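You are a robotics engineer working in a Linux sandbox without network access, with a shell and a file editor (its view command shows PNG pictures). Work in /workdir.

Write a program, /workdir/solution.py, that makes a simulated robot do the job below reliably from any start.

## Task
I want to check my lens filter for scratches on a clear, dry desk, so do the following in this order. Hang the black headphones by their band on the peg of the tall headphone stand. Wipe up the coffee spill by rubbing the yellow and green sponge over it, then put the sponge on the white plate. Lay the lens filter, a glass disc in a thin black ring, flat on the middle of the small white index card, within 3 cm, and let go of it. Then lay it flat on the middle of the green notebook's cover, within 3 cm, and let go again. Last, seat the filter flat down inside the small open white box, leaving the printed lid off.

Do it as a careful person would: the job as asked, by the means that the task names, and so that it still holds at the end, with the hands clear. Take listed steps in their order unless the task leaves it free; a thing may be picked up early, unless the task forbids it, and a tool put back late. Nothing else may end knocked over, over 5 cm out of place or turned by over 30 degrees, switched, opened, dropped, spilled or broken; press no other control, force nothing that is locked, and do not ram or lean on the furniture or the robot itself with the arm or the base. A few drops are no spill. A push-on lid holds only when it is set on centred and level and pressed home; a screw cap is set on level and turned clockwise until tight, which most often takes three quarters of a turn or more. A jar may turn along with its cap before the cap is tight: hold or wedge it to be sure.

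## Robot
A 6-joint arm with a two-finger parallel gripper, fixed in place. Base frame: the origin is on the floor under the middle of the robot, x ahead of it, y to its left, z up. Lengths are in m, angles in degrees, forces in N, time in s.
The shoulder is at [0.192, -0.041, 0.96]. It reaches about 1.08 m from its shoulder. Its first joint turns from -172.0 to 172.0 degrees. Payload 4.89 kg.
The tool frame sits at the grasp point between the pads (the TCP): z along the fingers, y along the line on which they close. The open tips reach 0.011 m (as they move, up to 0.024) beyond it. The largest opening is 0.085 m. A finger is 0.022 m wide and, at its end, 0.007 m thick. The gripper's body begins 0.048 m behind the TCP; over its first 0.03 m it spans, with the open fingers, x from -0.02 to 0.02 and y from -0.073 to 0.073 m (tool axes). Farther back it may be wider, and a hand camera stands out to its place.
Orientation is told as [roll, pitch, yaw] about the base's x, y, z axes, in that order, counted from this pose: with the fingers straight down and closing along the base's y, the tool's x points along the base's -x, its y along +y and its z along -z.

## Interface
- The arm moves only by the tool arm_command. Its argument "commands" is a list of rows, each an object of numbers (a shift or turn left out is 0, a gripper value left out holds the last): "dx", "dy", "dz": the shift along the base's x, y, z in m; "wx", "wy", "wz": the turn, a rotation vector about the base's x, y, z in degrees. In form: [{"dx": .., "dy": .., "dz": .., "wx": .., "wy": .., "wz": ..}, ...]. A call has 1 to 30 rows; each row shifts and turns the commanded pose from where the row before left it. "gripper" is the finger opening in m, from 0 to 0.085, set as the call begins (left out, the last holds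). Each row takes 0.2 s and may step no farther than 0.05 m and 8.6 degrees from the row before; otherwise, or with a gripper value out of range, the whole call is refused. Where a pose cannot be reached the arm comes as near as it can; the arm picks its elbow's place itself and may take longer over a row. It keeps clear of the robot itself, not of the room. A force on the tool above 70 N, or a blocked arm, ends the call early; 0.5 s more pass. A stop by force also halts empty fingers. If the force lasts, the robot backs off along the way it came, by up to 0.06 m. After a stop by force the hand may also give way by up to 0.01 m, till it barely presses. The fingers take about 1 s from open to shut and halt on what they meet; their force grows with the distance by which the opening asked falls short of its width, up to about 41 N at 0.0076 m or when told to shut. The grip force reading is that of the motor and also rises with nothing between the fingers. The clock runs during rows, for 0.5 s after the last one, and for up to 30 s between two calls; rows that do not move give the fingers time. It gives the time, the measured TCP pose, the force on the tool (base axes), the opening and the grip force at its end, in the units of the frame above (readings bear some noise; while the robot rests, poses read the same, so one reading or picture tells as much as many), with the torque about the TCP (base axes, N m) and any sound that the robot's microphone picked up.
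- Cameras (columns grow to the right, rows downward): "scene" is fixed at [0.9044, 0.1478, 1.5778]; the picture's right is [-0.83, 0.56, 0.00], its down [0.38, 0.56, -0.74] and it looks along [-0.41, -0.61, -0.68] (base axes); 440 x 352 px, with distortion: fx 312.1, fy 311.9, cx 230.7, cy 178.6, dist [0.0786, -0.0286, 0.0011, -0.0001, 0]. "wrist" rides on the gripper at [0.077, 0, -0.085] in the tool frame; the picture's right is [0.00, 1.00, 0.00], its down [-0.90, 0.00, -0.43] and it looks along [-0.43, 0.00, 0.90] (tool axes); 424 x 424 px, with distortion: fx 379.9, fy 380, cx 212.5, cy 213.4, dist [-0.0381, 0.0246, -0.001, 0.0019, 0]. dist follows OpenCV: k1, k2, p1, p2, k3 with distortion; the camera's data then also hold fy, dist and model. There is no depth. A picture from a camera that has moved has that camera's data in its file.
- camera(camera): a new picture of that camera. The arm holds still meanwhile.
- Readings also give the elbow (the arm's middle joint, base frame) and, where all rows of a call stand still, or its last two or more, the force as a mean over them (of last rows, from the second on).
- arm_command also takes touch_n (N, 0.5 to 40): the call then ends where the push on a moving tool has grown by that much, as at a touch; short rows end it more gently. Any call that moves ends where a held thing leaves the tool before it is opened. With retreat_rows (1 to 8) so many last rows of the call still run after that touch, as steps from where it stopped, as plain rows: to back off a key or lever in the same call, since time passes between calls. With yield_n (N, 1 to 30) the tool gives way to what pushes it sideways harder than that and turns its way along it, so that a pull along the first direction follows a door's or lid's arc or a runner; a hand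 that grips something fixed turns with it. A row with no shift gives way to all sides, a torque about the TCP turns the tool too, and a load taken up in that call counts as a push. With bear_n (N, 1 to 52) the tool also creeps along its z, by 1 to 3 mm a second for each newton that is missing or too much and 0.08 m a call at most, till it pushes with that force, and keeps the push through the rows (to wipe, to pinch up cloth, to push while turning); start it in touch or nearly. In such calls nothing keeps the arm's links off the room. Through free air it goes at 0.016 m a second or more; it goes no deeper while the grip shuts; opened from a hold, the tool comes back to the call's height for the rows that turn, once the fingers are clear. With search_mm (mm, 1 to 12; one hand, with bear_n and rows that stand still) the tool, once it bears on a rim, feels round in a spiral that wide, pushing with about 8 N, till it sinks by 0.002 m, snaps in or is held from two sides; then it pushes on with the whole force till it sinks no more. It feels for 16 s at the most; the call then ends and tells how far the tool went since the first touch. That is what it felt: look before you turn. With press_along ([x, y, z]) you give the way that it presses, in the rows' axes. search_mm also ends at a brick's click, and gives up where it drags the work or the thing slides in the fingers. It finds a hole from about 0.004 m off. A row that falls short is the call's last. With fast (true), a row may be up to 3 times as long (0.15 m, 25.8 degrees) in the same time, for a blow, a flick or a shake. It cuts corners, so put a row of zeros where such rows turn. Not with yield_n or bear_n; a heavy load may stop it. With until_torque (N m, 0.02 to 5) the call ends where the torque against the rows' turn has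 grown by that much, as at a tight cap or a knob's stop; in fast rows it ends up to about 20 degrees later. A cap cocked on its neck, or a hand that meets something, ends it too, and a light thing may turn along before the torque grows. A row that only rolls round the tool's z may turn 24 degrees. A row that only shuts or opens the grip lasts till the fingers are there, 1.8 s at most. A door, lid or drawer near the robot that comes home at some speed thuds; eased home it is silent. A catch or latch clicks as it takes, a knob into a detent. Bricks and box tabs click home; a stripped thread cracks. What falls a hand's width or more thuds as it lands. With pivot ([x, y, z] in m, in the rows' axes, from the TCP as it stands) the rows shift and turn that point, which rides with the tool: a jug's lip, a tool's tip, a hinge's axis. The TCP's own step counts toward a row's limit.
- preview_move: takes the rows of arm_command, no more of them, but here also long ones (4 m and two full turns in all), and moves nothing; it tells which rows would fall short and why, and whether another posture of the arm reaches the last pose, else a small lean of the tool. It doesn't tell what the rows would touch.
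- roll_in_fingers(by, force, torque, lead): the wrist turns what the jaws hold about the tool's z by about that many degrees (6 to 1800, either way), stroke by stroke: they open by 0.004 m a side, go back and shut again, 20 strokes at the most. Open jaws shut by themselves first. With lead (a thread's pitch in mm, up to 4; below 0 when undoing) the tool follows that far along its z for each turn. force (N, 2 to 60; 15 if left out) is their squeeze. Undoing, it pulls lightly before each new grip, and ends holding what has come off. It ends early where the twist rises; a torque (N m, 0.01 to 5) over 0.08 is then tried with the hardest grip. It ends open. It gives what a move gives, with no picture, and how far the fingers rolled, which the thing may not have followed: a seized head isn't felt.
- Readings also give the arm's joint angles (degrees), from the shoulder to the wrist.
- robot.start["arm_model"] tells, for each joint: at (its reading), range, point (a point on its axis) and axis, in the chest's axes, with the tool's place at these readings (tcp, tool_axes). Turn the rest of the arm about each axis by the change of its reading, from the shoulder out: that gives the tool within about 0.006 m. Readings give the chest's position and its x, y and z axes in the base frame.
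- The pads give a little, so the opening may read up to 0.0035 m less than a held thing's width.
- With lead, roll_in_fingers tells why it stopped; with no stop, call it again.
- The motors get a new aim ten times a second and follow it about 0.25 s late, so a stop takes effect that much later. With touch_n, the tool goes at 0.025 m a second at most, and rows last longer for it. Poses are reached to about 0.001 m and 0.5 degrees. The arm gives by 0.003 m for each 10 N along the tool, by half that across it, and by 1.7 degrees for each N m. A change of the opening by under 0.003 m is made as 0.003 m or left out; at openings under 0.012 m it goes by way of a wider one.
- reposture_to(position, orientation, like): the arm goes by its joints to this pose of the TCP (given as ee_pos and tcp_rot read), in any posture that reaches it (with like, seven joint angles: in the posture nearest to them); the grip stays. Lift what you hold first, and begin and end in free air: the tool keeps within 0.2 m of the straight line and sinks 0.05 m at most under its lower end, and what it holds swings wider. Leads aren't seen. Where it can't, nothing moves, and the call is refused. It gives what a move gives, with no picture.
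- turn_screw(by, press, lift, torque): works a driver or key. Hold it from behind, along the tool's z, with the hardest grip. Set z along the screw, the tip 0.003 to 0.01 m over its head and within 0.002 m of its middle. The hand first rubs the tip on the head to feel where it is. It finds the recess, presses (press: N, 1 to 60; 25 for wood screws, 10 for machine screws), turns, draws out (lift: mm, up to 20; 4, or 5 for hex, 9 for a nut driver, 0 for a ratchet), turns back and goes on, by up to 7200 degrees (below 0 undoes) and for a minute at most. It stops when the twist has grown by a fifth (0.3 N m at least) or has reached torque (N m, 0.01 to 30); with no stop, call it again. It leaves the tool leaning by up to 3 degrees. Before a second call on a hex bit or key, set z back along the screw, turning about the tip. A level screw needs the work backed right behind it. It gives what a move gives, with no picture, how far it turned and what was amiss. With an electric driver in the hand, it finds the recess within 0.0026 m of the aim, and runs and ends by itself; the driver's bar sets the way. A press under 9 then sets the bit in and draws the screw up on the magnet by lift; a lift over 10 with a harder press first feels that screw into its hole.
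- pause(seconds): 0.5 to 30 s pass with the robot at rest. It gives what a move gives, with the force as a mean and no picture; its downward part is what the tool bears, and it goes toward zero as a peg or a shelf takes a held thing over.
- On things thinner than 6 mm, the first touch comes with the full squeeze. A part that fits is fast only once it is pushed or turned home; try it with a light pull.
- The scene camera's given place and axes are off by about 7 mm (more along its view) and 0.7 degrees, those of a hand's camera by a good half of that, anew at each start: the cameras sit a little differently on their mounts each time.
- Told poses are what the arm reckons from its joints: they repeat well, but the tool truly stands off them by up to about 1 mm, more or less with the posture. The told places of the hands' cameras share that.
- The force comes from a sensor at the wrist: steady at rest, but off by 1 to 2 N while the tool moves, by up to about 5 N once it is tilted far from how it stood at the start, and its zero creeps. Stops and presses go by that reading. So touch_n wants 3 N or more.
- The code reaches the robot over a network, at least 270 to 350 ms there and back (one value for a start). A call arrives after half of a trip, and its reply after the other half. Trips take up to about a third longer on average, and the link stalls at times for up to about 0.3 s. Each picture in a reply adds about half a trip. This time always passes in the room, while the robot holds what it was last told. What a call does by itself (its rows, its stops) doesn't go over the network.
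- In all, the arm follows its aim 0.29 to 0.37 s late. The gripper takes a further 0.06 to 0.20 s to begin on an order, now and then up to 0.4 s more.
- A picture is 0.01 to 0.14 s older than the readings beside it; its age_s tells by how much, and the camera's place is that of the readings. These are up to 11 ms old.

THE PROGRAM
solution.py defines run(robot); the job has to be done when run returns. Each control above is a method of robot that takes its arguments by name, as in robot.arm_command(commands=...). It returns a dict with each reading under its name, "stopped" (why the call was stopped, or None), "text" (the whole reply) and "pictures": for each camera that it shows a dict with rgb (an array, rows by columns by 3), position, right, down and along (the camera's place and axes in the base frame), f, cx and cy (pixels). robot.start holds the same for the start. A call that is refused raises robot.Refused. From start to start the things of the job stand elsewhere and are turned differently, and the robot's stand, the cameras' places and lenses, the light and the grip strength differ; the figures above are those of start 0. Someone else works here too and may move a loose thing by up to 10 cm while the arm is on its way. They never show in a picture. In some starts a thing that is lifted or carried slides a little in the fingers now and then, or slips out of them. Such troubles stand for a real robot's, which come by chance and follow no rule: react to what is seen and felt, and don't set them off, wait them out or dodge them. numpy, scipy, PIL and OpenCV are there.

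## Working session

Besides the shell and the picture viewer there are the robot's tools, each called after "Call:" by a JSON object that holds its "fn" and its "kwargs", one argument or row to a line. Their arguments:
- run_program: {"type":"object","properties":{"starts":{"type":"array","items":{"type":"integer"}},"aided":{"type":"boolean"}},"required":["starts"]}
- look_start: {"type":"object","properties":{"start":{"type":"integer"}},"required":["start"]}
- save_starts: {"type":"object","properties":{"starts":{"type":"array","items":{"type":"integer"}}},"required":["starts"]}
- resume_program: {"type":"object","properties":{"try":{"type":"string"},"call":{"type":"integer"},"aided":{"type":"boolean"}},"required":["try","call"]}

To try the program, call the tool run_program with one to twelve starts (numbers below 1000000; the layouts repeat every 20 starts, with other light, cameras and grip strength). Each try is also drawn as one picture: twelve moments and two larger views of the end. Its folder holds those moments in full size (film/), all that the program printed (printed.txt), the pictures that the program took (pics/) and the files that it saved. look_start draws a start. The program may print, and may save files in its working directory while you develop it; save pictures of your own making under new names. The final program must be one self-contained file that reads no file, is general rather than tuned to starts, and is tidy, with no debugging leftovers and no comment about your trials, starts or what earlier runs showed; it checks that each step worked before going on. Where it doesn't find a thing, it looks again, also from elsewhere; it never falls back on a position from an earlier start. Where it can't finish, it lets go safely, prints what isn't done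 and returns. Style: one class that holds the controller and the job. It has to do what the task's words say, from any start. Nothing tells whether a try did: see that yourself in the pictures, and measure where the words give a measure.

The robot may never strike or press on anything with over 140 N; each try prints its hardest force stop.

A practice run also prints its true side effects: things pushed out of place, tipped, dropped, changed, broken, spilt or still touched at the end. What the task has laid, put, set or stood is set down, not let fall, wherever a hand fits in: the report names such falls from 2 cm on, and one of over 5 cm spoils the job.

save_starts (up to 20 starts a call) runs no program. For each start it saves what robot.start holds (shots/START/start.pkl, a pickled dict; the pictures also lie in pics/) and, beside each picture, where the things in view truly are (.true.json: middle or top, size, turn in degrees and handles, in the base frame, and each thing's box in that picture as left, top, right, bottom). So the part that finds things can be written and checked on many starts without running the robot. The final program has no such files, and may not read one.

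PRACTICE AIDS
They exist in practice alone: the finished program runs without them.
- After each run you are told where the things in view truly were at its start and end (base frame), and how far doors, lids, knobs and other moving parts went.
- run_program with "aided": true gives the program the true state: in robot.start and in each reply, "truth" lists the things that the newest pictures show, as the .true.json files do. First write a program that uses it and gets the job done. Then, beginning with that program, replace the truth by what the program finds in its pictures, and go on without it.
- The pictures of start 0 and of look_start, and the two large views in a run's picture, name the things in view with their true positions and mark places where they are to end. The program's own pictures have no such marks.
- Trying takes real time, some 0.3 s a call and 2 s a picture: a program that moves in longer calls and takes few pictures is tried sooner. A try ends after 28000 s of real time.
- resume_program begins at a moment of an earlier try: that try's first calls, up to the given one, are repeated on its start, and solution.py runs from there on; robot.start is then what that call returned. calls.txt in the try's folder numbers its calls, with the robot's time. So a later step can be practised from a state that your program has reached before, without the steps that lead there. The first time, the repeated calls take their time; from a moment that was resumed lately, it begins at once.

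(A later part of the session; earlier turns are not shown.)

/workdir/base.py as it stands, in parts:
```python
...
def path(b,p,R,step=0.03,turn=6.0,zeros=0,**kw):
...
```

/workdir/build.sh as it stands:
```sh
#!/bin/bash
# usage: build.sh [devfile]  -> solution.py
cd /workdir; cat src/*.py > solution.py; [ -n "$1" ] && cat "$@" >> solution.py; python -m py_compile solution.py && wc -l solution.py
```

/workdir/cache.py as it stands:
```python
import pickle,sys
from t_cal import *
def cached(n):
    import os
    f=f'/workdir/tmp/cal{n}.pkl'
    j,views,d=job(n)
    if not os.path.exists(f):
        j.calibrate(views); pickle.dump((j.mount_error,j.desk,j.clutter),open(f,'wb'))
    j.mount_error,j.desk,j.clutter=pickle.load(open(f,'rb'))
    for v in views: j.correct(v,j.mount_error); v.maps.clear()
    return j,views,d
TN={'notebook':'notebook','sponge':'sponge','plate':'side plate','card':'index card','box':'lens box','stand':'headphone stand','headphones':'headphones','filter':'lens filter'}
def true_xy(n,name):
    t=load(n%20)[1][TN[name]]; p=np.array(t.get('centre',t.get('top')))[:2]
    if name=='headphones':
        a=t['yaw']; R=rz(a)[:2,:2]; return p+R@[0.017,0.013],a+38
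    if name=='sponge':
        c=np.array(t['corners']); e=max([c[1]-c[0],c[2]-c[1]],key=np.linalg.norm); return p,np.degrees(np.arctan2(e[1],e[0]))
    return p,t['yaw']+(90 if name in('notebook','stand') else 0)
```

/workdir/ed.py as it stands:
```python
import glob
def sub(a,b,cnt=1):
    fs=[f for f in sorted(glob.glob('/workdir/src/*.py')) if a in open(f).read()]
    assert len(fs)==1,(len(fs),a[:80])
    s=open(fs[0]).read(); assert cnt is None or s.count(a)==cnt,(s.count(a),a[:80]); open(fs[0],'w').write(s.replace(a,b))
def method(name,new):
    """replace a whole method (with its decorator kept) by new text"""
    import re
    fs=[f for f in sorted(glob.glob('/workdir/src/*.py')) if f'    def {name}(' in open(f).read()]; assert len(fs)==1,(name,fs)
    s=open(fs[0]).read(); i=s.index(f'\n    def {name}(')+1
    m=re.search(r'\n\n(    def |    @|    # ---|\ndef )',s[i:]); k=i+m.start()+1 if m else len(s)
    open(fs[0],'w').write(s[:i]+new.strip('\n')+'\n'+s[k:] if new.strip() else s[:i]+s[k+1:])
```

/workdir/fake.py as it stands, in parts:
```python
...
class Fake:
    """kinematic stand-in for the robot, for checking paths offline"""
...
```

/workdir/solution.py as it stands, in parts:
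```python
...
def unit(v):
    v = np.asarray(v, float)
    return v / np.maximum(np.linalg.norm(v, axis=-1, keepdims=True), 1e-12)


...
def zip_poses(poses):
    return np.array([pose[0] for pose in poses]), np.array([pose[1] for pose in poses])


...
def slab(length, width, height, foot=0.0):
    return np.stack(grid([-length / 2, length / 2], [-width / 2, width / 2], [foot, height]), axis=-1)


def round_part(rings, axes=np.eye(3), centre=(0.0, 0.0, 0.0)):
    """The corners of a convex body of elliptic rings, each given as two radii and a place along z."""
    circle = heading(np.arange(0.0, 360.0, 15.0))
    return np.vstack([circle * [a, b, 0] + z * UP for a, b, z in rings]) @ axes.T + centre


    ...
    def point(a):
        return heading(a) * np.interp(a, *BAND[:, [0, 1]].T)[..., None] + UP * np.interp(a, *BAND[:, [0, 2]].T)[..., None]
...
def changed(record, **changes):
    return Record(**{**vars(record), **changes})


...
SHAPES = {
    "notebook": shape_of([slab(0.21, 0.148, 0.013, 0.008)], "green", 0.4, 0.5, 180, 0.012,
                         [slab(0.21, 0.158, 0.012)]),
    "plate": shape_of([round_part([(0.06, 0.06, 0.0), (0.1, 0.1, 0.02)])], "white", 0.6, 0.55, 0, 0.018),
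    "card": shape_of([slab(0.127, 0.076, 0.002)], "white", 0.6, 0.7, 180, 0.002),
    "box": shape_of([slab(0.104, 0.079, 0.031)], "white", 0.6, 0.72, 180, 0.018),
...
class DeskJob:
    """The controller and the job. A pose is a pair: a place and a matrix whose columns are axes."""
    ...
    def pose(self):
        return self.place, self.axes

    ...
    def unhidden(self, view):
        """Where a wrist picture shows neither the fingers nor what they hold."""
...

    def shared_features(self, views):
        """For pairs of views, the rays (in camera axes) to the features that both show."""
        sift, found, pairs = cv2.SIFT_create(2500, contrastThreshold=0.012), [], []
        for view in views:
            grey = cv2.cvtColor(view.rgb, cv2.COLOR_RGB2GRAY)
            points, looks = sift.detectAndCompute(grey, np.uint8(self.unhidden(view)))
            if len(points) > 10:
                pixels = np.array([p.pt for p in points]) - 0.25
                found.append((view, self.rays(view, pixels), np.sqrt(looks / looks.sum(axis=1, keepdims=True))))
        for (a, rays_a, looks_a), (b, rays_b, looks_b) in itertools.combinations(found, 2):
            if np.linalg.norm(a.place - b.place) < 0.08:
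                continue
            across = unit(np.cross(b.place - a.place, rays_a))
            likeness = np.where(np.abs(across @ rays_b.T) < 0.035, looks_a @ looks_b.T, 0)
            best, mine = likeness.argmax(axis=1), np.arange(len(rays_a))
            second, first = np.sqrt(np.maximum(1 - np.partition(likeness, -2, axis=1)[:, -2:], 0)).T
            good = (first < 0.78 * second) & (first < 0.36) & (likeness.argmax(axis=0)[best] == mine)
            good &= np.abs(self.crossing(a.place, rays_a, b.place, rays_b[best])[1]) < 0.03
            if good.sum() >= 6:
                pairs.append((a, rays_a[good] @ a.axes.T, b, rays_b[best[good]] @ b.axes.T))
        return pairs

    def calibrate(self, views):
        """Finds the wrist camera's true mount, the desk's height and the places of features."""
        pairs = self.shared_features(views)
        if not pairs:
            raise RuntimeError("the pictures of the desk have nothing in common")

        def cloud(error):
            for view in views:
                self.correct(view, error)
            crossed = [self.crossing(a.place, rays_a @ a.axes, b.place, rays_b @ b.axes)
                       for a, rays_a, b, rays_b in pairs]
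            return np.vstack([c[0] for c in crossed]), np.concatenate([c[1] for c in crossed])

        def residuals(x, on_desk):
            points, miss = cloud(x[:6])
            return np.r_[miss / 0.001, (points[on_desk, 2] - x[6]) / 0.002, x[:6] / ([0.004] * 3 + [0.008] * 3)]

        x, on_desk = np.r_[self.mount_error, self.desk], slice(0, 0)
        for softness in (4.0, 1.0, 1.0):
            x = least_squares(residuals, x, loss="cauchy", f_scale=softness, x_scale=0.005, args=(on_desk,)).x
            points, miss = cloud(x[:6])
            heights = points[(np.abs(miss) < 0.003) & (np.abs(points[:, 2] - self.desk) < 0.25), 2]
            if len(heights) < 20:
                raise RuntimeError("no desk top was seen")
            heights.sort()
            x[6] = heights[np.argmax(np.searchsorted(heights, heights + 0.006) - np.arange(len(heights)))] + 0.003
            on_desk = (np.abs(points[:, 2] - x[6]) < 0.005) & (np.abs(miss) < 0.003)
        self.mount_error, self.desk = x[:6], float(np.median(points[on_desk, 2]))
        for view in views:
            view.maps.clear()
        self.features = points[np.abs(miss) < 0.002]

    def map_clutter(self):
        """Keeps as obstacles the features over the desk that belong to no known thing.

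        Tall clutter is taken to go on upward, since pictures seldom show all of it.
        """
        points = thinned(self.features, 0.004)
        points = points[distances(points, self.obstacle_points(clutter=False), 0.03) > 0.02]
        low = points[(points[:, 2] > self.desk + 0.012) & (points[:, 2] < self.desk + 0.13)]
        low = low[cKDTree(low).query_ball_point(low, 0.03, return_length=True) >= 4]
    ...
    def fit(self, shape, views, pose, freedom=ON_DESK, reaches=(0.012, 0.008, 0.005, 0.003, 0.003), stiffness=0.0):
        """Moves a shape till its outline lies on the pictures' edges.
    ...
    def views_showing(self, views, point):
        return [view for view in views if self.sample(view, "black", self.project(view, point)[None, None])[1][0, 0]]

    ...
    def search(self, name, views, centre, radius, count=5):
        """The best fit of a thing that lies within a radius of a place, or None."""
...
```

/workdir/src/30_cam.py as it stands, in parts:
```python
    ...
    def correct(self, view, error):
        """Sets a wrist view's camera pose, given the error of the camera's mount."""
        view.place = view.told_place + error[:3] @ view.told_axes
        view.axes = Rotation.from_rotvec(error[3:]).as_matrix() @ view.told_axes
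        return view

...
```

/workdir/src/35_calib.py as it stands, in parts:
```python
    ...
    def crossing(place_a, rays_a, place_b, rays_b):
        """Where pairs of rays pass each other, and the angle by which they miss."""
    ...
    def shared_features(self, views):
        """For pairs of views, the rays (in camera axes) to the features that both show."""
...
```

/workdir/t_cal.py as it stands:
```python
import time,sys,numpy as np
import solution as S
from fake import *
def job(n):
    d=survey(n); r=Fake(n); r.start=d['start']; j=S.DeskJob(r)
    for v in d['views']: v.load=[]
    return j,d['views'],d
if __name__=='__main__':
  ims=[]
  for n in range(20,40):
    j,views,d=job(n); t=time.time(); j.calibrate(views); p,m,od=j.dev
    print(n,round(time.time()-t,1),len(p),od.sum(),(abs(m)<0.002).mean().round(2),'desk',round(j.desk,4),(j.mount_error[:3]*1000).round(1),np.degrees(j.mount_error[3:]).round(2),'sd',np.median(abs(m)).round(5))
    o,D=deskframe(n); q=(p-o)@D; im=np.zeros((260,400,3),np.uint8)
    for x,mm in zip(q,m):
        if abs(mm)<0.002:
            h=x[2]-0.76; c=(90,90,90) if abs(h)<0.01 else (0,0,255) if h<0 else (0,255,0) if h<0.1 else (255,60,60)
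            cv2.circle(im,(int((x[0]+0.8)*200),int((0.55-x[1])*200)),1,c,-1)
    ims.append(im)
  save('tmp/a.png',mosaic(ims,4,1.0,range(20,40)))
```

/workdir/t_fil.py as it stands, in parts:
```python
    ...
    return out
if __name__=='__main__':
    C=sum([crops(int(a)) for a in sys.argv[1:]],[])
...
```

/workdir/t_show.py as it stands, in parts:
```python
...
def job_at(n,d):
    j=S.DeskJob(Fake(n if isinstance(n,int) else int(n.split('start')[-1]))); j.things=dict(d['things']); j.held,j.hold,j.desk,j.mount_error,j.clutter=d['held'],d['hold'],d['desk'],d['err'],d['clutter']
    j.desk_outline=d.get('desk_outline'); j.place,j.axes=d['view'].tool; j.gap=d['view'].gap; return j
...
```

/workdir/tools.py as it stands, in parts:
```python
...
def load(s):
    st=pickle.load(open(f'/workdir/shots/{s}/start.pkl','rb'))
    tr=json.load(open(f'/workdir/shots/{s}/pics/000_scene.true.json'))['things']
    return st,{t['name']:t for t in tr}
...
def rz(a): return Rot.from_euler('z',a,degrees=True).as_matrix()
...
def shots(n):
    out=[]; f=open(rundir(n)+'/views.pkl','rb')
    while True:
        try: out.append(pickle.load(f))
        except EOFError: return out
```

View /workdir/tmp/b.png

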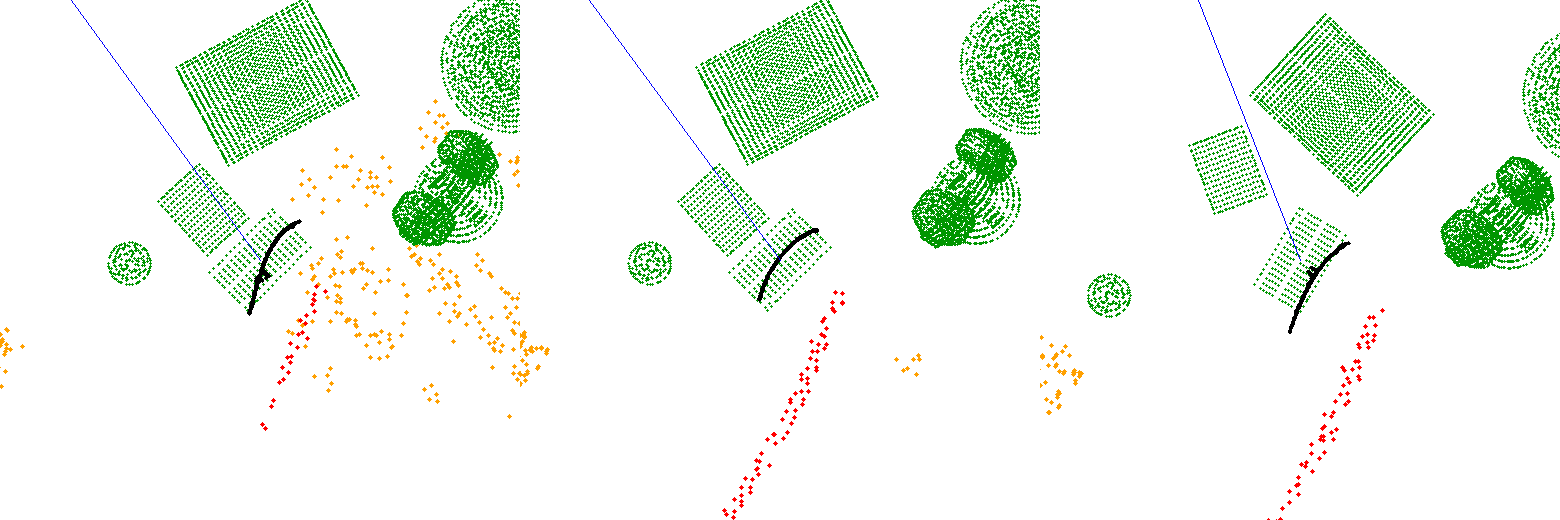

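```bash
cd /workdir; cat > t_dbg2.py <<'E'
from cache import *
from t_show import job_at
import sys
for n in (101,):
    D=shots(n); K=[d for d in D if 'take_stock' in d['who'] or 'survey' in d['who']]
    d=D[len(K)]; j=job_at(n,d); V=[j.correct(x['view'],d['err']) for x in K]
    for v in V: v.maps={}
    print(d['err'],j.desk)
    for a,ra,b,rb in j.shared_features(V):
        P,miss=j.crossing(a.place,ra@a.axes,b.place,rb@b.axes); h=P[:,2]-j.desk; k=(np.abs(h)<0.04)&(np.abs(miss)<0.002)
        if k.sum()>5: print(a.index,b.index,len(P),k.sum(),'base %.2f h %.1f sd %.1f miss %.2f'%(np.linalg.norm(a.place-b.place),np.median(h[k])*1000,1480*np.median(np.abs(h[k]-np.median(h[k]))),np.median(miss)*1000), (h[k]>.012).sum())
E
python t_dbg2.py; head -40 runs/017_start101/log.txt | cut -c1-170; grep -h age runs/017_start101/pics/0[0-3]*.json | head -20
```

```text
[ 5.06484242e-03 -9.61017117e-06  9.50603059e-03 -1.79004186e-03
 -1.05163492e-02  4.41805416e-03] 0.75951055263869
0 2 149 138 base 0.13 h -5.7 sd 2.7 miss -0.47 1
0 3 142 90 base 0.20 h -2.7 sd 0.6 miss -1.46 0
1 3 455 311 base 0.14 h -3.0 sd 1.4 miss -1.51 0
1 4 118 91 base 0.20 h 0.6 sd 0.9 miss -1.45 5
1 5 57 17 base 0.22 h 1.3 sd 1.5 miss -1.26 6
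1 9 19 16 base 0.15 h -0.9 sd 0.7 miss 0.36 0
2 4 667 594 base 0.14 h 10.5 sd 3.6 miss -0.27 216
2 5 243 224 base 0.17 h 8.5 sd 1.7 miss 0.26 8
2 7 33 32 base 0.27 h 6.6 sd 0.8 miss -0.06 0
2 9 645 301 base 0.09 h 20.0 sd 6.5 miss 1.96 277
2 11 52 43 base 0.29 h 6.6 sd 0.4 miss -0.56 0
2 12 345 92 base 0.28 h 9.5 sd 2.9 miss -2.31 6
3 5 402 318 base 0.09 h 6.9 sd 1.1 miss 0.38 9
3 6 139 105 base 0.16 h 2.8 sd 0.4 miss 0.22 0
3 7 30 28 base 0.20 h 3.1 sd 0.8 miss 0.06 0
3 11 25 22 base 0.22 h 3.7 sd 0.5 miss -0.76 0
3 12 244 72 base 0.21 h 6.7 sd 0.9 miss -2.28 2
4 6 45 36 base 0.10 h -1.2 sd 0.7 miss 0.86 0
4 7 207 186 base 0.14 h -0.7 sd 0.7 miss 0.30 0
4 11 233 184 base 0.16 h 0.6 sd 0.6 miss -0.44 0
4 12 521 198 base 0.15 h 6.1 sd 2.0 miss -2.09 9
5 7 320 298 base 0.11 h -1.1 sd 0.8 miss 0.00 2
5 8 263 212 base 0.18 h 0.2 sd 0.5 miss -0.62 0
5 9 284 249 base 0.09 h -1.5 sd 1.3 miss -1.16 0
5 11 190 180 base 0.13 h 0.7 sd 0.7 miss -0.63 0
5 12 253 66 base 0.12 h 7.4 sd 1.7 miss -2.42 0
6 8 626 436 base 0.11 h 3.9 sd 2.1 miss -1.17 53
6 10 153 98 base 0.15 h -0.4 sd 0.7 miss -1.10 8
7 9 104 80 base 0.19 h -1.2 sd 0.6 miss -1.13 0
7 10 404 142 base 0.19 h -0.1 sd 1.9 miss -1.74 19
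8 10 68 26 base 0.25 h 5.6 sd 6.7 miss -1.88 11
9 11 132 55 base 0.21 h -0.3 sd 0.8 miss -1.78 0
9 12 506 20 base 0.21 h 2.7 sd 1.9 miss -3.61 2
10 11 496 63 base 0.21 h 3.2 sd 4.5 miss -2.36 14
2.0 travel<look_out<survey 6  p [ 0.5094 -0.0034  1.1688] F [-0.1, -0.5, 0.6] gap 0.0853 0.0 q [-22  -7  92  80  82 -38]  
PIC 0 look_out<survey<take_stock<look_around
3.9 travel<look_out<survey 3  p [ 0.496  -0.0993  1.1592] F [-0.2, 0.6, 0.0] gap 0.0853 0.1 q [-27  -7  94  85  95 -36]  
PIC 1 look_out<survey<take_stock<look_around
8.5 travel<look_out<survey 16  p [ 0.4722 -0.1581  1.1555] F [-0.8, 5.5, -2.3] gap 0.0853 0.0 q [ -28  -22  138  176  108 -133]  
PIC 2 look_out<survey<take_stock<look_around
11.8 travel<look_out<survey 10  p [ 0.4199 -0.2081  1.1488] F [-0.6, 1.2, -0.2] gap 0.0853 0.1 q [-37 -17 110 105 109 -83]  
PIC 3 look_out<survey<take_stock<look_around
15.4 travel<look_out<survey 11  p [ 0.4122 -0.3279  1.1994] F [-0.4, 1.8, -1.1] gap 0.0853 0.0 q [-60 -16 105 112  87 -36]  
PIC 4 look_out<survey<take_stock<look_around
17.8 travel<look_out<survey 5  p [ 0.3442 -0.342   1.156 ] F [-0.2, -0.1, 0.7] gap 0.0853 0.1 q [-61  -4  92  82 101 -20]  
PIC 5 look_out<survey<take_stock<look_around
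20.9 travel<look_out<survey 9  p [ 0.2266 -0.3999  1.1628] F [0.0, 0.1, 0.7] gap 0.0853 0.1 q [-83  -8  94  83  92  20]  
PIC 6 look_out<survey<take_stock<look_around
23.2 travel<look_out<survey 4  p [ 0.2184 -0.4498  1.201 ] F [-0.9, 1.8, -0.6] gap 0.0853 0.1 q [-91 -18 105 110  81   5]  
PIC 7 look_out<survey<take_stock<look_around
25.4 travel<look_out<survey 4  p [ 0.1245 -0.4474  1.1715] F [-0.2, -0.7, 0.2] gap 0.0853 0.1 q [-93  -8  94  89 100   7]  
PIC 8 look_out<survey<take_stock<look_around
  search notebook (0.77, 1.0, array([ 0.504, -0.341,  0.759]))
  search plate (1.0, 1.0, array([ 0.851, -0.316,  0.759]))
  search card (0.76, 1.0, array([ 0.493, -0.597,  0.759]))
  search box (0.82, 1.0, array([ 0.412, -0.525,  0.759]))
  search sponge (0.85, 1.0, array([ 0.793, -0.048,  0.759]))
  search stand (0.87, 1.0, array([ 0.775, -0.51 ,  0.759]))
  search headphones (0.61, 1.0, array([ 0.283, -0.849,  0.759]))
  search filter (0.86, 1.0, array([ 0.307, -0.602,  0.759]))
48.0 travel<look_out<take_stock 10  p [ 0.4286 -0.3191  1.2303] F [-0.6, 2.2, -1.7] gap 0.0853 0.0 q [-69 -22 109 118  65   3]  
PIC 9 look_out<take_stock<look_around<work
51.6 travel<look_out<take_stock 10  p [ 0.3901 -0.3369  1.2314] F [-2.9, 3.0, -0.9] gap 0.0853 0.0 q [-40  -9 103 113 136   1]  
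PIC 10 look_out<take_stock<look_around<work
54.5 travel<look_out<take_stock 8  p [ 0.2331 -0.4606  1.233 ] F [-0.6, 1.9, -0.7] gap 0.0853 0.1 q [-91 -20 107 120  77 -18]  
PIC 11 look_out<take_stock<look_around<work
57.4 travel<look_out<take_stock 7  p [ 0.284  -0.4226  1.2313] F [0.4, 3.5, -2.3] gap 0.0853 0.1 q [-102  -11   95   71   43  -47]  
PIC 12 look_out<take_stock<look_around<work
  search stand (0.72, 1.0, array([ 0.775, -0.508,  0.76 ]))
73.3 travel<line_up<hang_headphones<work 25 {'gripper': 0.085} p [ 0.2109 -0.8971  0.893 ] F [0.1, 1.1, 0.1] gap 0.0853 0.0 q [-90  63  30  99  84 133]  
PIC 13 line_up<hang_headphones<work<run<<module>
  notice headphones 0.0061 [ 0.2842 -0.8455  0.7594] -96
76.1 grip<take<hang_headphones<work<run 4 {'gripper': 0.044} p [ 0.211  -0.897   0.8929] F [0.3, 1.0, 0.1] gap 0.045 0.1 q [-90  63  30  99  84 133]  
77.2 take<hang_headphones<work<run 1  p [ 0.217  -0.8989  0.8656] F [0.3, 0.5, -0.3] gap 0.045 0.1 q [-90  65  29 100  84 131]  
{"position": [1.189, -0.1762, 1.7388], "right": [-0.2708, 0.9626, 0.0], "down": [0.7399, 0.2082, -0.6397], "along": [-0.6158, -0.1733, -0.7686], "f": 352.5, "cx": 230.7, "cy": 178.6, "fy": 352.2, "dist": [0.0786, -0.0286, 0.0011, -0.0001, 0], "model": "radial", "age_s": 0.07}
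{"position": [0.4466, -0.2025, 1.2348], "right": [-0.0043, 1.0, -0.0049], "down": [0.9041, 0.006, 0.4272], "along": [0.4272, -0.0027, -0.9042], "f": 379.9, "cx": 212.5, "cy": 213.4, "fy": 380.0, "dist": [-0.0381, 0.0246, -0.001, 0.0019, 0], "model": "radial", "age_s": 0.027}
{"position": [0.4375, -0.0389, 1.2509], "right": [-0.2792, 0.9468, 0.1599], "down": [0.8778, 0.1842, 0.4421], "along": [0.3892, 0.2638, -0.8826], "f": 379.9, "cx": 212.5, "cy": 213.4, "fy": 380.0, "dist": [-0.0381, 0.0246, -0.001, 0.0019, 0], "model": "radial", "age_s": 0.026}
{"position": [0.4254, -0.1052, 1.2494], "right": [-0.1608, 0.9851, -0.0613], "down": [0.9181, 0.1721, 0.3571], "along": [0.3623, 0.0011, -0.9321], "f": 379.9, "cx": 212.5, "cy": 213.4, "fy": 380.0, "dist": [-0.0381, 0.0246, -0.001, 0.0019, 0], "model": "radial", "age_s": 0.04}
{"position": [0.4067, -0.1529, 1.2498], "right": [-0.7908, -0.3129, -0.5261], "down": [-0.0598, 0.8949, -0.4423], "along": [0.6092, -0.3184, -0.7263], "f": 379.9, "cx": 212.5, "cy": 213.4, "fy": 380.0, "dist": [-0.0381, 0.0246, -0.001, 0.0019, 0], "model": "radial", "age_s": 0.018}
{"position": [0.3676, -0.2233, 1.2497], "right": [-0.7022, 0.6624, -0.2611], "down": [0.6571, 0.7442, 0.1206], "along": [0.2742, -0.0869, -0.9577], "f": 379.9, "cx": 212.5, "cy": 213.4, "fy": 380.0, "dist": [-0.0381, 0.0246, -0.001, 0.0019, 0], "model": "radial", "age_s": 0.025}
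{"position": [0.3245, -0.2733, 1.2492], "right": [0.4283, 0.8783, -0.2127], "down": [0.6841, -0.1613, 0.7114], "along": [0.5905, -0.4501, -0.6698], "f": 379.9, "cx": 212.5, "cy": 213.4, "fy": 380.0, "dist": [-0.0381, 0.0246, -0.001, 0.0019, 0], "model": "radial", "age_s": 0.046}
{"position": [0.3053, -0.2908, 1.2503], "right": [0.622, 0.7657, -0.1638], "down": [0.7738, -0.5687, 0.2791], "along": [0.1206, -0.3004, -0.9461], "f": 379.9, "cx": 212.5, "cy": 213.4, "fy": 380.0, "dist": [-0.0381, 0.0246, -0.001, 0.0019, 0], "model": "radial", "age_s": 0.015}
{"position": [0.2497, -0.3287, 1.2494], "right": [0.9679, -0.243, -0.0653], "down": [-0.1962, -0.8913, 0.4087], "along": [-0.1575, -0.3827, -0.9103], "f": 379.9, "cx": 212.5, "cy": 213.4, "fy": 380.0, "dist": [-0.0381, 0.0246, -0.001, 0.0019, 0], "model": "radial", "age_s": 0.031}
{"position": [0.2153, -0.3465, 1.2498], "right": [0.9845, -0.0517, 0.1678], "down": [-0.1595, -0.6628, 0.7316], "along": [0.0734, -0.747, -0.6607], "f": 379.9, "cx": 212.5, "cy": 213.4, "fy": 380.0, "dist": [-0.0381, 0.0246, -0.001, 0.0019, 0], "model": "radial", "age_s": 0.04}
{"position": [0.1533, -0.3695, 1.2497], "right": [0.966, -0.1873, -0.1782], "down": [-0.0802, -0.8722, 0.4825], "along": [-0.2458, -0.4519, -0.8575], "f": 379.9, "cx": 212.5, "cy": 213.4, "fy": 380.0, "dist": [-0.0381, 0.0246, -0.001, 0.0019, 0], "model": "radial", "age_s": 0.042}
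{"position": [0.3623, -0.2309, 1.2597], "right": [0.7964, 0.4667, 0.3848], "down": [-0.0055, -0.6306, 0.7761], "along": [0.6048, -0.6202, -0.4996], "f": 379.9, "cx": 212.5, "cy": 213.4, "fy": 380.0, "dist": [-0.0381, 0.0246, -0.001, 0.0019, 0], "model": "radial", "age_s": 0.046}
{"position": [0.3612, -0.2301, 1.259], "right": [0.6588, 0.3457, -0.6682], "down": [0.7515, -0.2603, 0.6063], "along": [0.0356, -0.9016, -0.4312], "f": 379.9, "cx": 212.5, "cy": 213.4, "fy": 380.0, "dist": [-0.0381, 0.0246, -0.001, 0.0019, 0], "model": "radial", "age_s": 0.026}
{"position": [0.1945, -0.3563, 1.2592], "right": [0.938, 0.3466, -0.0046], "down": [0.1756, -0.4637, 0.8685], "along": [0.2989, -0.8154, -0.4957], "f": 379.9, "cx": 212.5, "cy": 213.4, "fy": 380.0, "dist": [-0.0381, 0.0246, -0.001, 0.0019, 0], "model": "radial", "age_s": 0.032}
{"position": [0.1952, -0.3559, 1.2603], "right": [0.5864, 0.4987, 0.6382], "down": [-0.0131, -0.782, 0.6231], "along": [0.8099, -0.3738, -0.4521], "f": 379.9, "cx": 212.5, "cy": 213.4, "fy": 380.0, "dist": [-0.0381, 0.0246, -0.001, 0.0019, 0], "model": "radial", "age_s": 0.02}
{"position": [0.2571, -0.9414, 0.9879], "right": [-0.6928, -0.7211, 0.0047], "down": [-0.6871, 0.6621, 0.2991], "along": [-0.2188, 0.2039, -0.9542], "f": 379.9, "cx": 212.5, "cy": 213.4, "fy": 380.0, "dist": [-0.0381, 0.0246, -0.001, 0.0019, 0], "model": "radial", "age_s": 0.043}
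{"position": [0.2714, -0.948, 0.8895], "right": [-0.6642, -0.7475, 0.0051], "down": [-0.7122, 0.6349, 0.2996], "along": [-0.2272, 0.1952, -0.9541], "f": 379.9, "cx": 212.5, "cy": 213.4, "fy": 380.0, "dist": [-0.0381, 0.0246, -0.001, 0.0019, 0], "model": "radial", "age_s": 0.033}
```

```bash
cd /workdir; cp solution.py tmp/sol_old.py; python - <<'E'
from ed import *
method('calibrate','''
    def calibrate(self, views):
        """Finds the wrist camera's true mount, the desk's height and the places of features.

        Each view may also shift and turn a little by itself, as the arm's told poses are not exact.
        """
        first, first_rays, second, second_rays = self.shared_features(views)
        told_places, told_axes = zip_poses([(view.told_place, view.told_axes) for view in views])
        spread = np.r_[np.repeat([0.004, 0.008], 3), np.tile(np.repeat([0.0008, 0.002], 3), len(views))]

        def errors_of(x):
            errors = (x[1:] * spread).reshape(-1, 6)
            return errors[0] + errors[1:]

        def cloud(x, chosen):
            errors = errors_of(x)
            places = told_places + (errors[:, None, :3] @ told_axes)[:, 0]
            axes = Rotation.from_rotvec(errors[:, 3:]).as_matrix() @ told_axes
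            ends = [(places[which[chosen]], (rays[chosen, None] @ axes[which[chosen]])[:, 0])
                    for which, rays in ((first, first_rays), (second, second_rays))]
            return self.crossing(*ends[0], *ends[1])

        def residuals(x, chosen, on_desk):
            points, miss = cloud(x, chosen)
            misfits = np.r_[miss / 0.001, (points[:, 2] - x[0])[on_desk] / 0.002] / softness
            return np.r_[softness * np.sign(misfits) * np.sqrt(np.log1p(misfits ** 2)), x[1:]]

        x = np.r_[self.desk, self.mount_error / spread[:6], np.zeros(6 * len(views))]
        some, on_desk = slice(None, None, len(first) // 2000 + 1), np.zeros(len(first), bool)
        for softness in (4.0, 1.5, 1.0):
            x = least_squares(residuals, x, x_scale="jac", ftol=1e-4, args=(some, on_desk[some])).x
            points, miss = cloud(x, slice(None))
            heights = np.sort(points[(np.abs(miss) < 0.003) & (np.abs(points[:, 2] - self.desk) < 0.25), 2])
            if len(heights) < 20:
                raise RuntimeError("no desk top was seen")
            x[0] = heights[np.argmax(np.searchsorted(heights, heights + 0.006) - np.arange(len(heights)))] + 0.003
            on_desk = (np.abs(points[:, 2] - x[0]) < 0.008) & (np.abs(miss) < 0.003)
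        self.mount_error, self.desk = x[1:7] * spread[:6], float(np.median(points[on_desk, 2]))
        for view, error in zip(views, errors_of(x)):
            self.correct(view, error).maps.clear()
        self.features = points[np.abs(miss) < 0.002]
''')
method('shared_features','''
    def shared_features(self, views):
        """The features that two views share: each one's first view and ray (in camera axes), and its second."""
        sift, found, pairs = cv2.SIFT_create(2500, contrastThreshold=0.012), [], []
        for index, view in enumerate(views):
            grey = cv2.cvtColor(view.rgb, cv2.COLOR_RGB2GRAY)
            points, looks = sift.detectAndCompute(grey, np.uint8(self.unhidden(view)))
            if len(points) > 10:
                found.append(Record(index=index, place=view.place, axes=view.axes,
                                    rays=self.rays(view, np.array([point.pt for point in points]) - 0.25),
                                    looks=np.sqrt(looks / looks.sum(axis=1, keepdims=True))))
        for a, b in itertools.combinations(found, 2):
            if np.linalg.norm(a.place - b.place) < 0.08:
                continue
            across = unit(np.cross(b.place - a.place, a.rays))
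            likeness = np.where(np.abs(across @ b.rays.T) < 0.035, a.looks @ b.looks.T, 0)
            best, mine = likeness.argmax(axis=1), np.arange(len(a.rays))
            second, first = np.sqrt(np.maximum(1 - np.partition(likeness, -2, axis=1)[:, -2:], 0)).T
            good = (first < 0.78 * second) & (first < 0.36) & (likeness.argmax(axis=0)[best] == mine)
            good &= np.abs(self.crossing(a.place, a.rays, b.place, b.rays[best])[1]) < 0.03
            if good.sum() >= 6:
                pairs.append((np.full(good.sum(), a.index), a.rays[good] @ a.axes.T,
                              np.full(good.sum(), b.index), b.rays[best[good]] @ b.axes.T))
        if not pairs:
            raise RuntimeError("the pictures of the desk have nothing in common")
        return [np.concatenate(column) for column in zip(*pairs)]
''')
E
./build.sh; cat > t_ba.py <<'E'
import sys,time,importlib.util,glob
from cache import *
from fake import Fake
spec=importlib.util.spec_from_file_location('old','tmp/sol_old.py'); O=importlib.util.module_from_spec(spec); spec.loader.exec_module(O)
def one(M,n):
    D=shots(n); K=[d for d in D if 'take_stock' in d['who'] or 'survey' in d['who']][:13]
    j=M.DeskJob(Fake(n)); V=[j.correct(d['view'],np.zeros(6)) for d in K]
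    for v in V: v.maps={}
    t=time.time(); j.calibrate(V[:9]); t=time.time()-t; e9=j.mount_error; d9=j.desk; sup=[];err=[]
    for k in M.SHAPES:
        p,yaw=true_xy(n,k); f=j.search(k,V[:9],np.r_[p,0],0.03,2)
        if f: j.things[k]=f.pose
        sup.append(f.support if f else 0); err.append(np.linalg.norm(f.pose[0][:2]-p)*1000 if f else 99)
    j.calibrate(V); j.map_clutter(); low=j.clutter[j.clutter[:,2]<j.desk+.03]
    h=j.features[:,2]-j.desk; h=h[np.abs(h)<.02]
    return f"t{t:.1f} desk {d9*1000:.1f} {j.desk*1000:.1f} e {np.round(j.mount_error*1000).astype(int)} low {len(low)} sd {h.std()*1000:.1f} sup {np.int32(np.array(sup)*100)} err {np.int32(np.round(err))}"
for n in map(int,sys.argv[1:]):
    print(n,'old',one(O,n)); print(n,'new',one(S,n),flush=True)
E
export OMP_NUM_THREADS=1 OPENBLAS_NUM_THREADS=1; python t_ba.py 101 119 100 102 104 > tmp/o1 2>&1 & python t_ba.py 109 114 116 124 105 > tmp/o2 2>&1; wait; cat tmp/o1 tmp/o2
```

```text
1531 solution.py
101 old t4.0 desk 759.4 759.5 e [  5   0  10  -2 -10   4] low 340 sd 5.7 sup [ 76 100  76  81  83  88  60  86] err [5 4 4 3 3 4 6 4]
101 new t3.6 desk 764.4 762.5 e [ 6  0  9 -1 -9  3] low 28 sd 2.4 sup [ 74 100  76  81  88  82  67  87] err [5 8 4 3 6 5 4 3]
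119 old t2.6 desk 761.2 761.5 e [ 1  3  5 -2  3 -2] low 21 sd 2.4 sup [ 87 100 100  98  76  80  63  92] err [3 1 2 1 2 5 3 1]
119 new t2.7 desk 764.8 765.9 e [ 1  2  3 -2  3 -2] low 20 sd 2.0 sup [ 87 100 100  98  84  76  59  91] err [1 4 2 3 2 1 7 4]
100 old t3.7 desk 760.9 761.4 e [-1 -1  2  0  3  2] low 31 sd 2.8 sup [80 75 98 97 90 93 69 97] err [5 4 2 1 1 3 0 1]
100 new t3.9 desk 765.8 762.9 e [-1 -2  2  0  3  1] low 43 sd 2.8 sup [80 97 98 97 88 82 66 97] err [6 8 4 3 6 4 7 4]
102 old t3.8 desk 761.2 760.6 e [ 1  3 -5  2 -7 -3] low 35 sd 2.5 sup [ 80  96  99 100  94  84  64  99] err [2 1 0 0 1 3 1 0]
102 new t4.4 desk 766.1 761.4 e [ 1  3 -4  1 -7 -3] low 38 sd 2.5 sup [ 79 100  99  99  94  83  67  99] err [4 4 3 3 3 2 7 5]
104 old t3.4 desk 759.8 760.8 e [ 1  1  1  3 -2  1] low 46 sd 2.8 sup [70 61 97 99 83 82 53 85] err [2 2 3 1 1 4 2 2]
104 new t3.3 desk 763.2 762.0 e [ 0  0  1  3 -3  1] low 34 sd 2.7 sup [74 90 99 99 82 80 56 82] err [1 5 1 1 2 2 3 1]
109 old t4.3 desk 761.0 760.5 e [ 3 -3  4  4 -9 -3] low 44 sd 2.6 sup [77 88 99 99 81 86 56 95] err [3 3 0 1 0 1 3 2]
109 new t4.3 desk 765.9 761.7 e [ 4 -4  4  5 -8 -3] low 52 sd 2.4 sup [ 78 100  99  99  86  80  58  95] err [5 6 4 4 4 3 8 5]
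114 old t4.0 desk 760.5 760.1 e [ 1 -2 -4 -2  2  2] low 84 sd 2.6 sup [75 89 99 99 87 87 61 98] err [3 2 2 2 1 2 2 2]
114 new t3.9 desk 761.9 761.3 e [ 1 -2 -3 -3  1  2] low 81 sd 2.5 sup [ 75 100  99  99  87  85  62  98] err [3 3 3 3 1 1 4 3]
116 old t3.9 desk 760.3 760.4 e [ 0  7 -4 -7 -8  3] low 44 sd 3.1 sup [70 87 99 99 82 84 60 85] err [4 4 1 1 2 1 1 1]
116 new t3.9 desk 765.5 762.6 e [ 0  6 -4 -7 -8  2] low 45 sd 3.0 sup [ 71 100  99  99  81  84  59  86] err [5 8 4 3 6 4 7 4]
124 old t4.0 desk 759.2 759.8 e [ 3  4 -2 -6 -4 -2] low 71 sd 2.3 sup [ 81  96  99 100  91  86  61  87] err [2 3 0 1 1 2 2 1]
124 new t3.9 desk 765.0 762.3 e [ 3  3 -2 -5 -4 -1] low 69 sd 2.2 sup [ 81 100  99  99  90  79  63  89] err [2 7 3 3 4 3 7 4]
105 old t3.8 desk 760.4 760.3 e [ -3  -2   3  -2 -11   0] low 77 sd 2.7 sup [78 95 99 99 81 89 64 99] err [5 4 1 1 2 1 2 2]
105 new t3.6 desk 765.4 762.7 e [ -3  -2   3  -2 -11  -1] low 77 sd 2.6 sup [78 99 98 99 80 82 64 99] err [8 9 5 4 6 5 8 5]
```

```bash
cd /workdir; python - <<'E'
from ed import *
method('calibrate','''
    def calibrate(self, views):
        """Finds the wrist camera's true mount, the desk's height and the places of features.

        Last, each view may shift and turn a little by itself, as the arm's told poses are not exact.
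        """
        matches = self.shared_features(views)
        told_places, told_axes = zip_poses([(view.told_place, view.told_axes) for view in views])
        some, on_desk = slice(None, None, len(matches[0]) // 3000 + 1), np.zeros(len(matches[0]), bool)

        def cloud(errors, chosen):
            errors = np.broadcast_to(errors, (len(views), 6))
            places = told_places + (errors[:, None, :3] @ told_axes)[:, 0]
            axes = Rotation.from_rotvec(np.array(errors[:, 3:])).as_matrix() @ told_axes
            a, rays_a, b, rays_b = [column[chosen] for column in matches]
            return self.crossing(places[a], (rays_a[:, None] @ axes[a])[:, 0],
                                 places[b], (rays_b[:, None] @ axes[b])[:, 0])

        def misfits(errors, desk):
            points, miss = cloud(errors, some)
            return np.r_[miss / 0.001, (points[on_desk[some], 2] - desk) / 0.002]

        x = np.r_[self.mount_error, self.desk]
        for softness in (4.0, 1.0, 1.0):
            x = least_squares(lambda x: np.r_[misfits(x[:6], x[6]), x[:6] / np.repeat([0.004, 0.008], 3)], x,
                              loss="cauchy", f_scale=softness, x_scale=0.005).x
            points, miss = cloud(x[:6], slice(None))
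            heights = np.sort(points[(np.abs(miss) < 0.003) & (np.abs(points[:, 2] - self.desk) < 0.25), 2])
            if len(heights) < 20:
                raise RuntimeError("no desk top was seen")
            x[6] = heights[np.argmax(np.searchsorted(heights, heights + 0.006) - np.arange(len(heights)))] + 0.003
            on_desk = (np.abs(points[:, 2] - x[6]) < 0.005) & (np.abs(miss) < 0.003)
        self.mount_error, self.desk = x[:6], float(np.median(points[on_desk, 2]))

        def errors_of(own):
            return self.mount_error + own.reshape(-1, 6) * np.repeat([0.0004, 0.001], 3)

        on_desk = np.abs(points[:, 2] - self.desk) < 0.02
        errors = errors_of(least_squares(lambda own: np.r_[misfits(errors_of(own), self.desk), own],
                                         np.zeros(6 * len(views)), loss="soft_l1", max_nfev=8).x)
        for view, error in zip(views, errors):
            self.correct(view, error).maps.clear()
        points, miss = cloud(errors, slice(None))
        self.features = points[np.abs(miss) < 0.002]
''')
E
./build.sh; sed -i "s/print(n,'old',one(O,n)); //" t_ba.py
export OMP_NUM_THREADS=1 OPENBLAS_NUM_THREADS=1; python t_ba.py 101 119 100 102 104 > tmp/o1 2>&1 & python t_ba.py 109 114 116 124 105 > tmp/o2 2>&1; wait; cat tmp/o1 tmp/o2
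```

```text
1534 solution.py
101 new t3.1 desk 759.5 759.8 e [  5   0   9  -1 -11   5] low 30 sd 2.5 sup [ 77 100  76  81  85  88  63  84] err [5 4 3 3 3 4 5 4]
119 new t2.3 desk 761.2 761.4 e [ 1  3  5 -2  3 -2] low 19 sd 2.0 sup [ 87 100 100  98  78  79  64  92] err [3 1 2 1 1 4 3 1]
100 new t3.3 desk 760.8 761.3 e [-1 -1  2  0  3  2] low 40 sd 2.7 sup [80 82 98 97 90 93 68 97] err [5 4 2 1 2 2 0 1]
102 new t3.3 desk 761.1 760.6 e [ 1  3 -5  2 -7 -3] low 42 sd 2.5 sup [80 98 99 99 94 85 63 99] err [2 1 0 1 1 3 1 0]
104 new t2.9 desk 759.7 760.8 e [ 1  1  1  3 -2  1] low 39 sd 2.7 sup [70 64 98 99 83 82 53 85] err [2 2 3 1 1 4 2 2]
109 new t3.7 desk 760.9 760.6 e [ 3 -3  4  4 -9 -3] low 53 sd 2.4 sup [77 86 99 99 81 87 58 95] err [3 3 0 1 1 1 3 2]
114 new t3.5 desk 760.5 760.1 e [ 1 -2 -4 -2  2  2] low 85 sd 2.5 sup [75 97 99 99 87 87 62 98] err [3 2 2 2 1 2 2 2]
116 new t3.2 desk 760.2 760.4 e [ 0  7 -4 -7 -8  3] low 45 sd 3.1 sup [70 90 99 99 82 84 61 85] err [4 4 1 1 2 1 1 1]
124 new t3.4 desk 759.2 759.8 e [ 3  4 -2 -6 -4 -2] low 75 sd 2.2 sup [ 80  96 100  99  91  86  62  87] err [2 3 0 1 1 2 2 0]
105 new t3.6 desk 760.4 760.3 e [ -3  -2   3  -2 -11   0] low 75 sd 2.6 sup [78 97 99 99 81 90 65 99] err [5 4 1 1 2 1 2 2]
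```

```bash
cd /workdir; cat > t_dims.py <<'E'
import sys,glob,os,pickle
from cache import *
from fake import Fake
from solution import round_part,slab
def prepared(n):
    f=f'tmp/prep{n}.pkl'
    j=S.DeskJob(Fake(n))
    if not os.path.exists(f):
        D=shots(n); K=[d for d in D if 'take_stock' in d['who'] or 'survey' in d['who']][:9]
        V=[j.correct(d['view'],np.zeros(6)) for d in K]
        for v in V: v.maps={}
        j.calibrate(V); pickle.dump((V,j.mount_error,j.desk),open(f,'wb'))
    V,j.mount_error,j.desk=pickle.load(open(f,'rb')); return j,V
NS=[100,101,102,103,104,105,106,107,108,109,110,111,112,113,114,115,116,117,118,119,123,124]
if __name__=='__main__':
    C=[(n,*prepared(n)) for n in NS]
    def test(name,label,parts):
        s=[]
        for n,j,V in C:
            p,yaw=true_xy(n,name); pose=(np.r_[p,j.desk],rz(yaw)); s.append(j.fit(S.changed(S.SHAPES[name],parts=parts),j.views_showing(V,pose[0]),pose).support)
        print(name,label,'mean %.3f'%np.mean(s),np.sort(s)[:4].round(2))
    for r,h in((.1,.02),(.101,.02),(.102,.02),(.103,.02),(.101,.023),(.1,.023)): test('plate',(r,h),[round_part([(0.06, 0.06, 0.0), (r,r,h)])])
    for a in((.21,.148,.013,.008),(.212,.15,.013,.008),(.21,.145,.013,.008),(.21,.151,.013,.008),(.21,.148,.013,.012),(.208,.148,.013,.008)): test('notebook',a,[slab(*a)])
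    for a in((.089,.061,.032,.024),(.087,.059,.032,.024),(.091,.063,.032,.024),(.089,.061,.032,.027),(.089,.061,.032,.021),(.089,.061,.034,.026)): test('sponge',a,[slab(*a)])
E
python t_dims.py; python -c "
from tools import *
T=load(4)[1]
for k in('side plate','notebook','sponge'): print({a:b for a,b in T[k].items() if a not in('corners','box')})"
```

```text
plate (0.1, 0.02) mean 0.950 [0.63 0.77 0.86 0.9 ]
plate (0.101, 0.02) mean 0.997 [0.97 0.98 0.99 1.  ]
plate (0.102, 0.02) mean 0.999 [0.98 0.99 1.   1.  ]
plate (0.103, 0.02) mean 0.953 [0.8  0.89 0.89 0.89]
plate (0.101, 0.023) mean 0.999 [0.98 0.99 1.   1.  ]
plate (0.1, 0.023) mean 0.989 [0.81 0.96 0.99 1.  ]
notebook (0.21, 0.148, 0.013, 0.008) mean 0.792 [0.71 0.71 0.75 0.77]
notebook (0.212, 0.15, 0.013, 0.008) mean 0.778 [0.67 0.71 0.72 0.73]
notebook (0.21, 0.145, 0.013, 0.008) mean 0.618 [0.47 0.49 0.52 0.56]
notebook (0.21, 0.151, 0.013, 0.008) mean 0.771 [0.61 0.71 0.71 0.73]
notebook (0.21, 0.148, 0.013, 0.012) mean 0.783 [0.69 0.7  0.75 0.75]
notebook (0.208, 0.148, 0.013, 0.008) mean 0.775 [0.59 0.71 0.72 0.73]
sponge (0.089, 0.061, 0.032, 0.024) mean 0.889 [0.77 0.81 0.82 0.82]
sponge (0.087, 0.059, 0.032, 0.024) mean 0.783 [0.62 0.65 0.67 0.7 ]
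sponge (0.091, 0.063, 0.032, 0.024) mean 0.870 [0.76 0.76 0.77 0.8 ]
sponge (0.089, 0.061, 0.032, 0.027) mean 0.883 [0.79 0.82 0.82 0.82]
sponge (0.089, 0.061, 0.032, 0.021) mean 0.878 [0.77 0.79 0.8  0.8 ]
sponge (0.089, 0.061, 0.034, 0.026) mean 0.891 [0.8  0.81 0.81 0.81]
{'name': 'side plate', 'centre': [0.771, -0.318, 0.77], 'size': [0.2, 0.197, 0.02], 'yaw': -135.0, 'tilt': 0, 'foot_top_z': [0.76, 0.78]}
{'name': 'notebook', 'centre': [0.418, -0.343, 0.766], 'size': [0.155, 0.21, 0.013], 'yaw': -30.0, 'tilt': 0, 'foot_top_z': [0.76, 0.773]}
{'name': 'sponge', 'centre': [0.598, -0.032, 0.776], 'top_z': 0.792}
```

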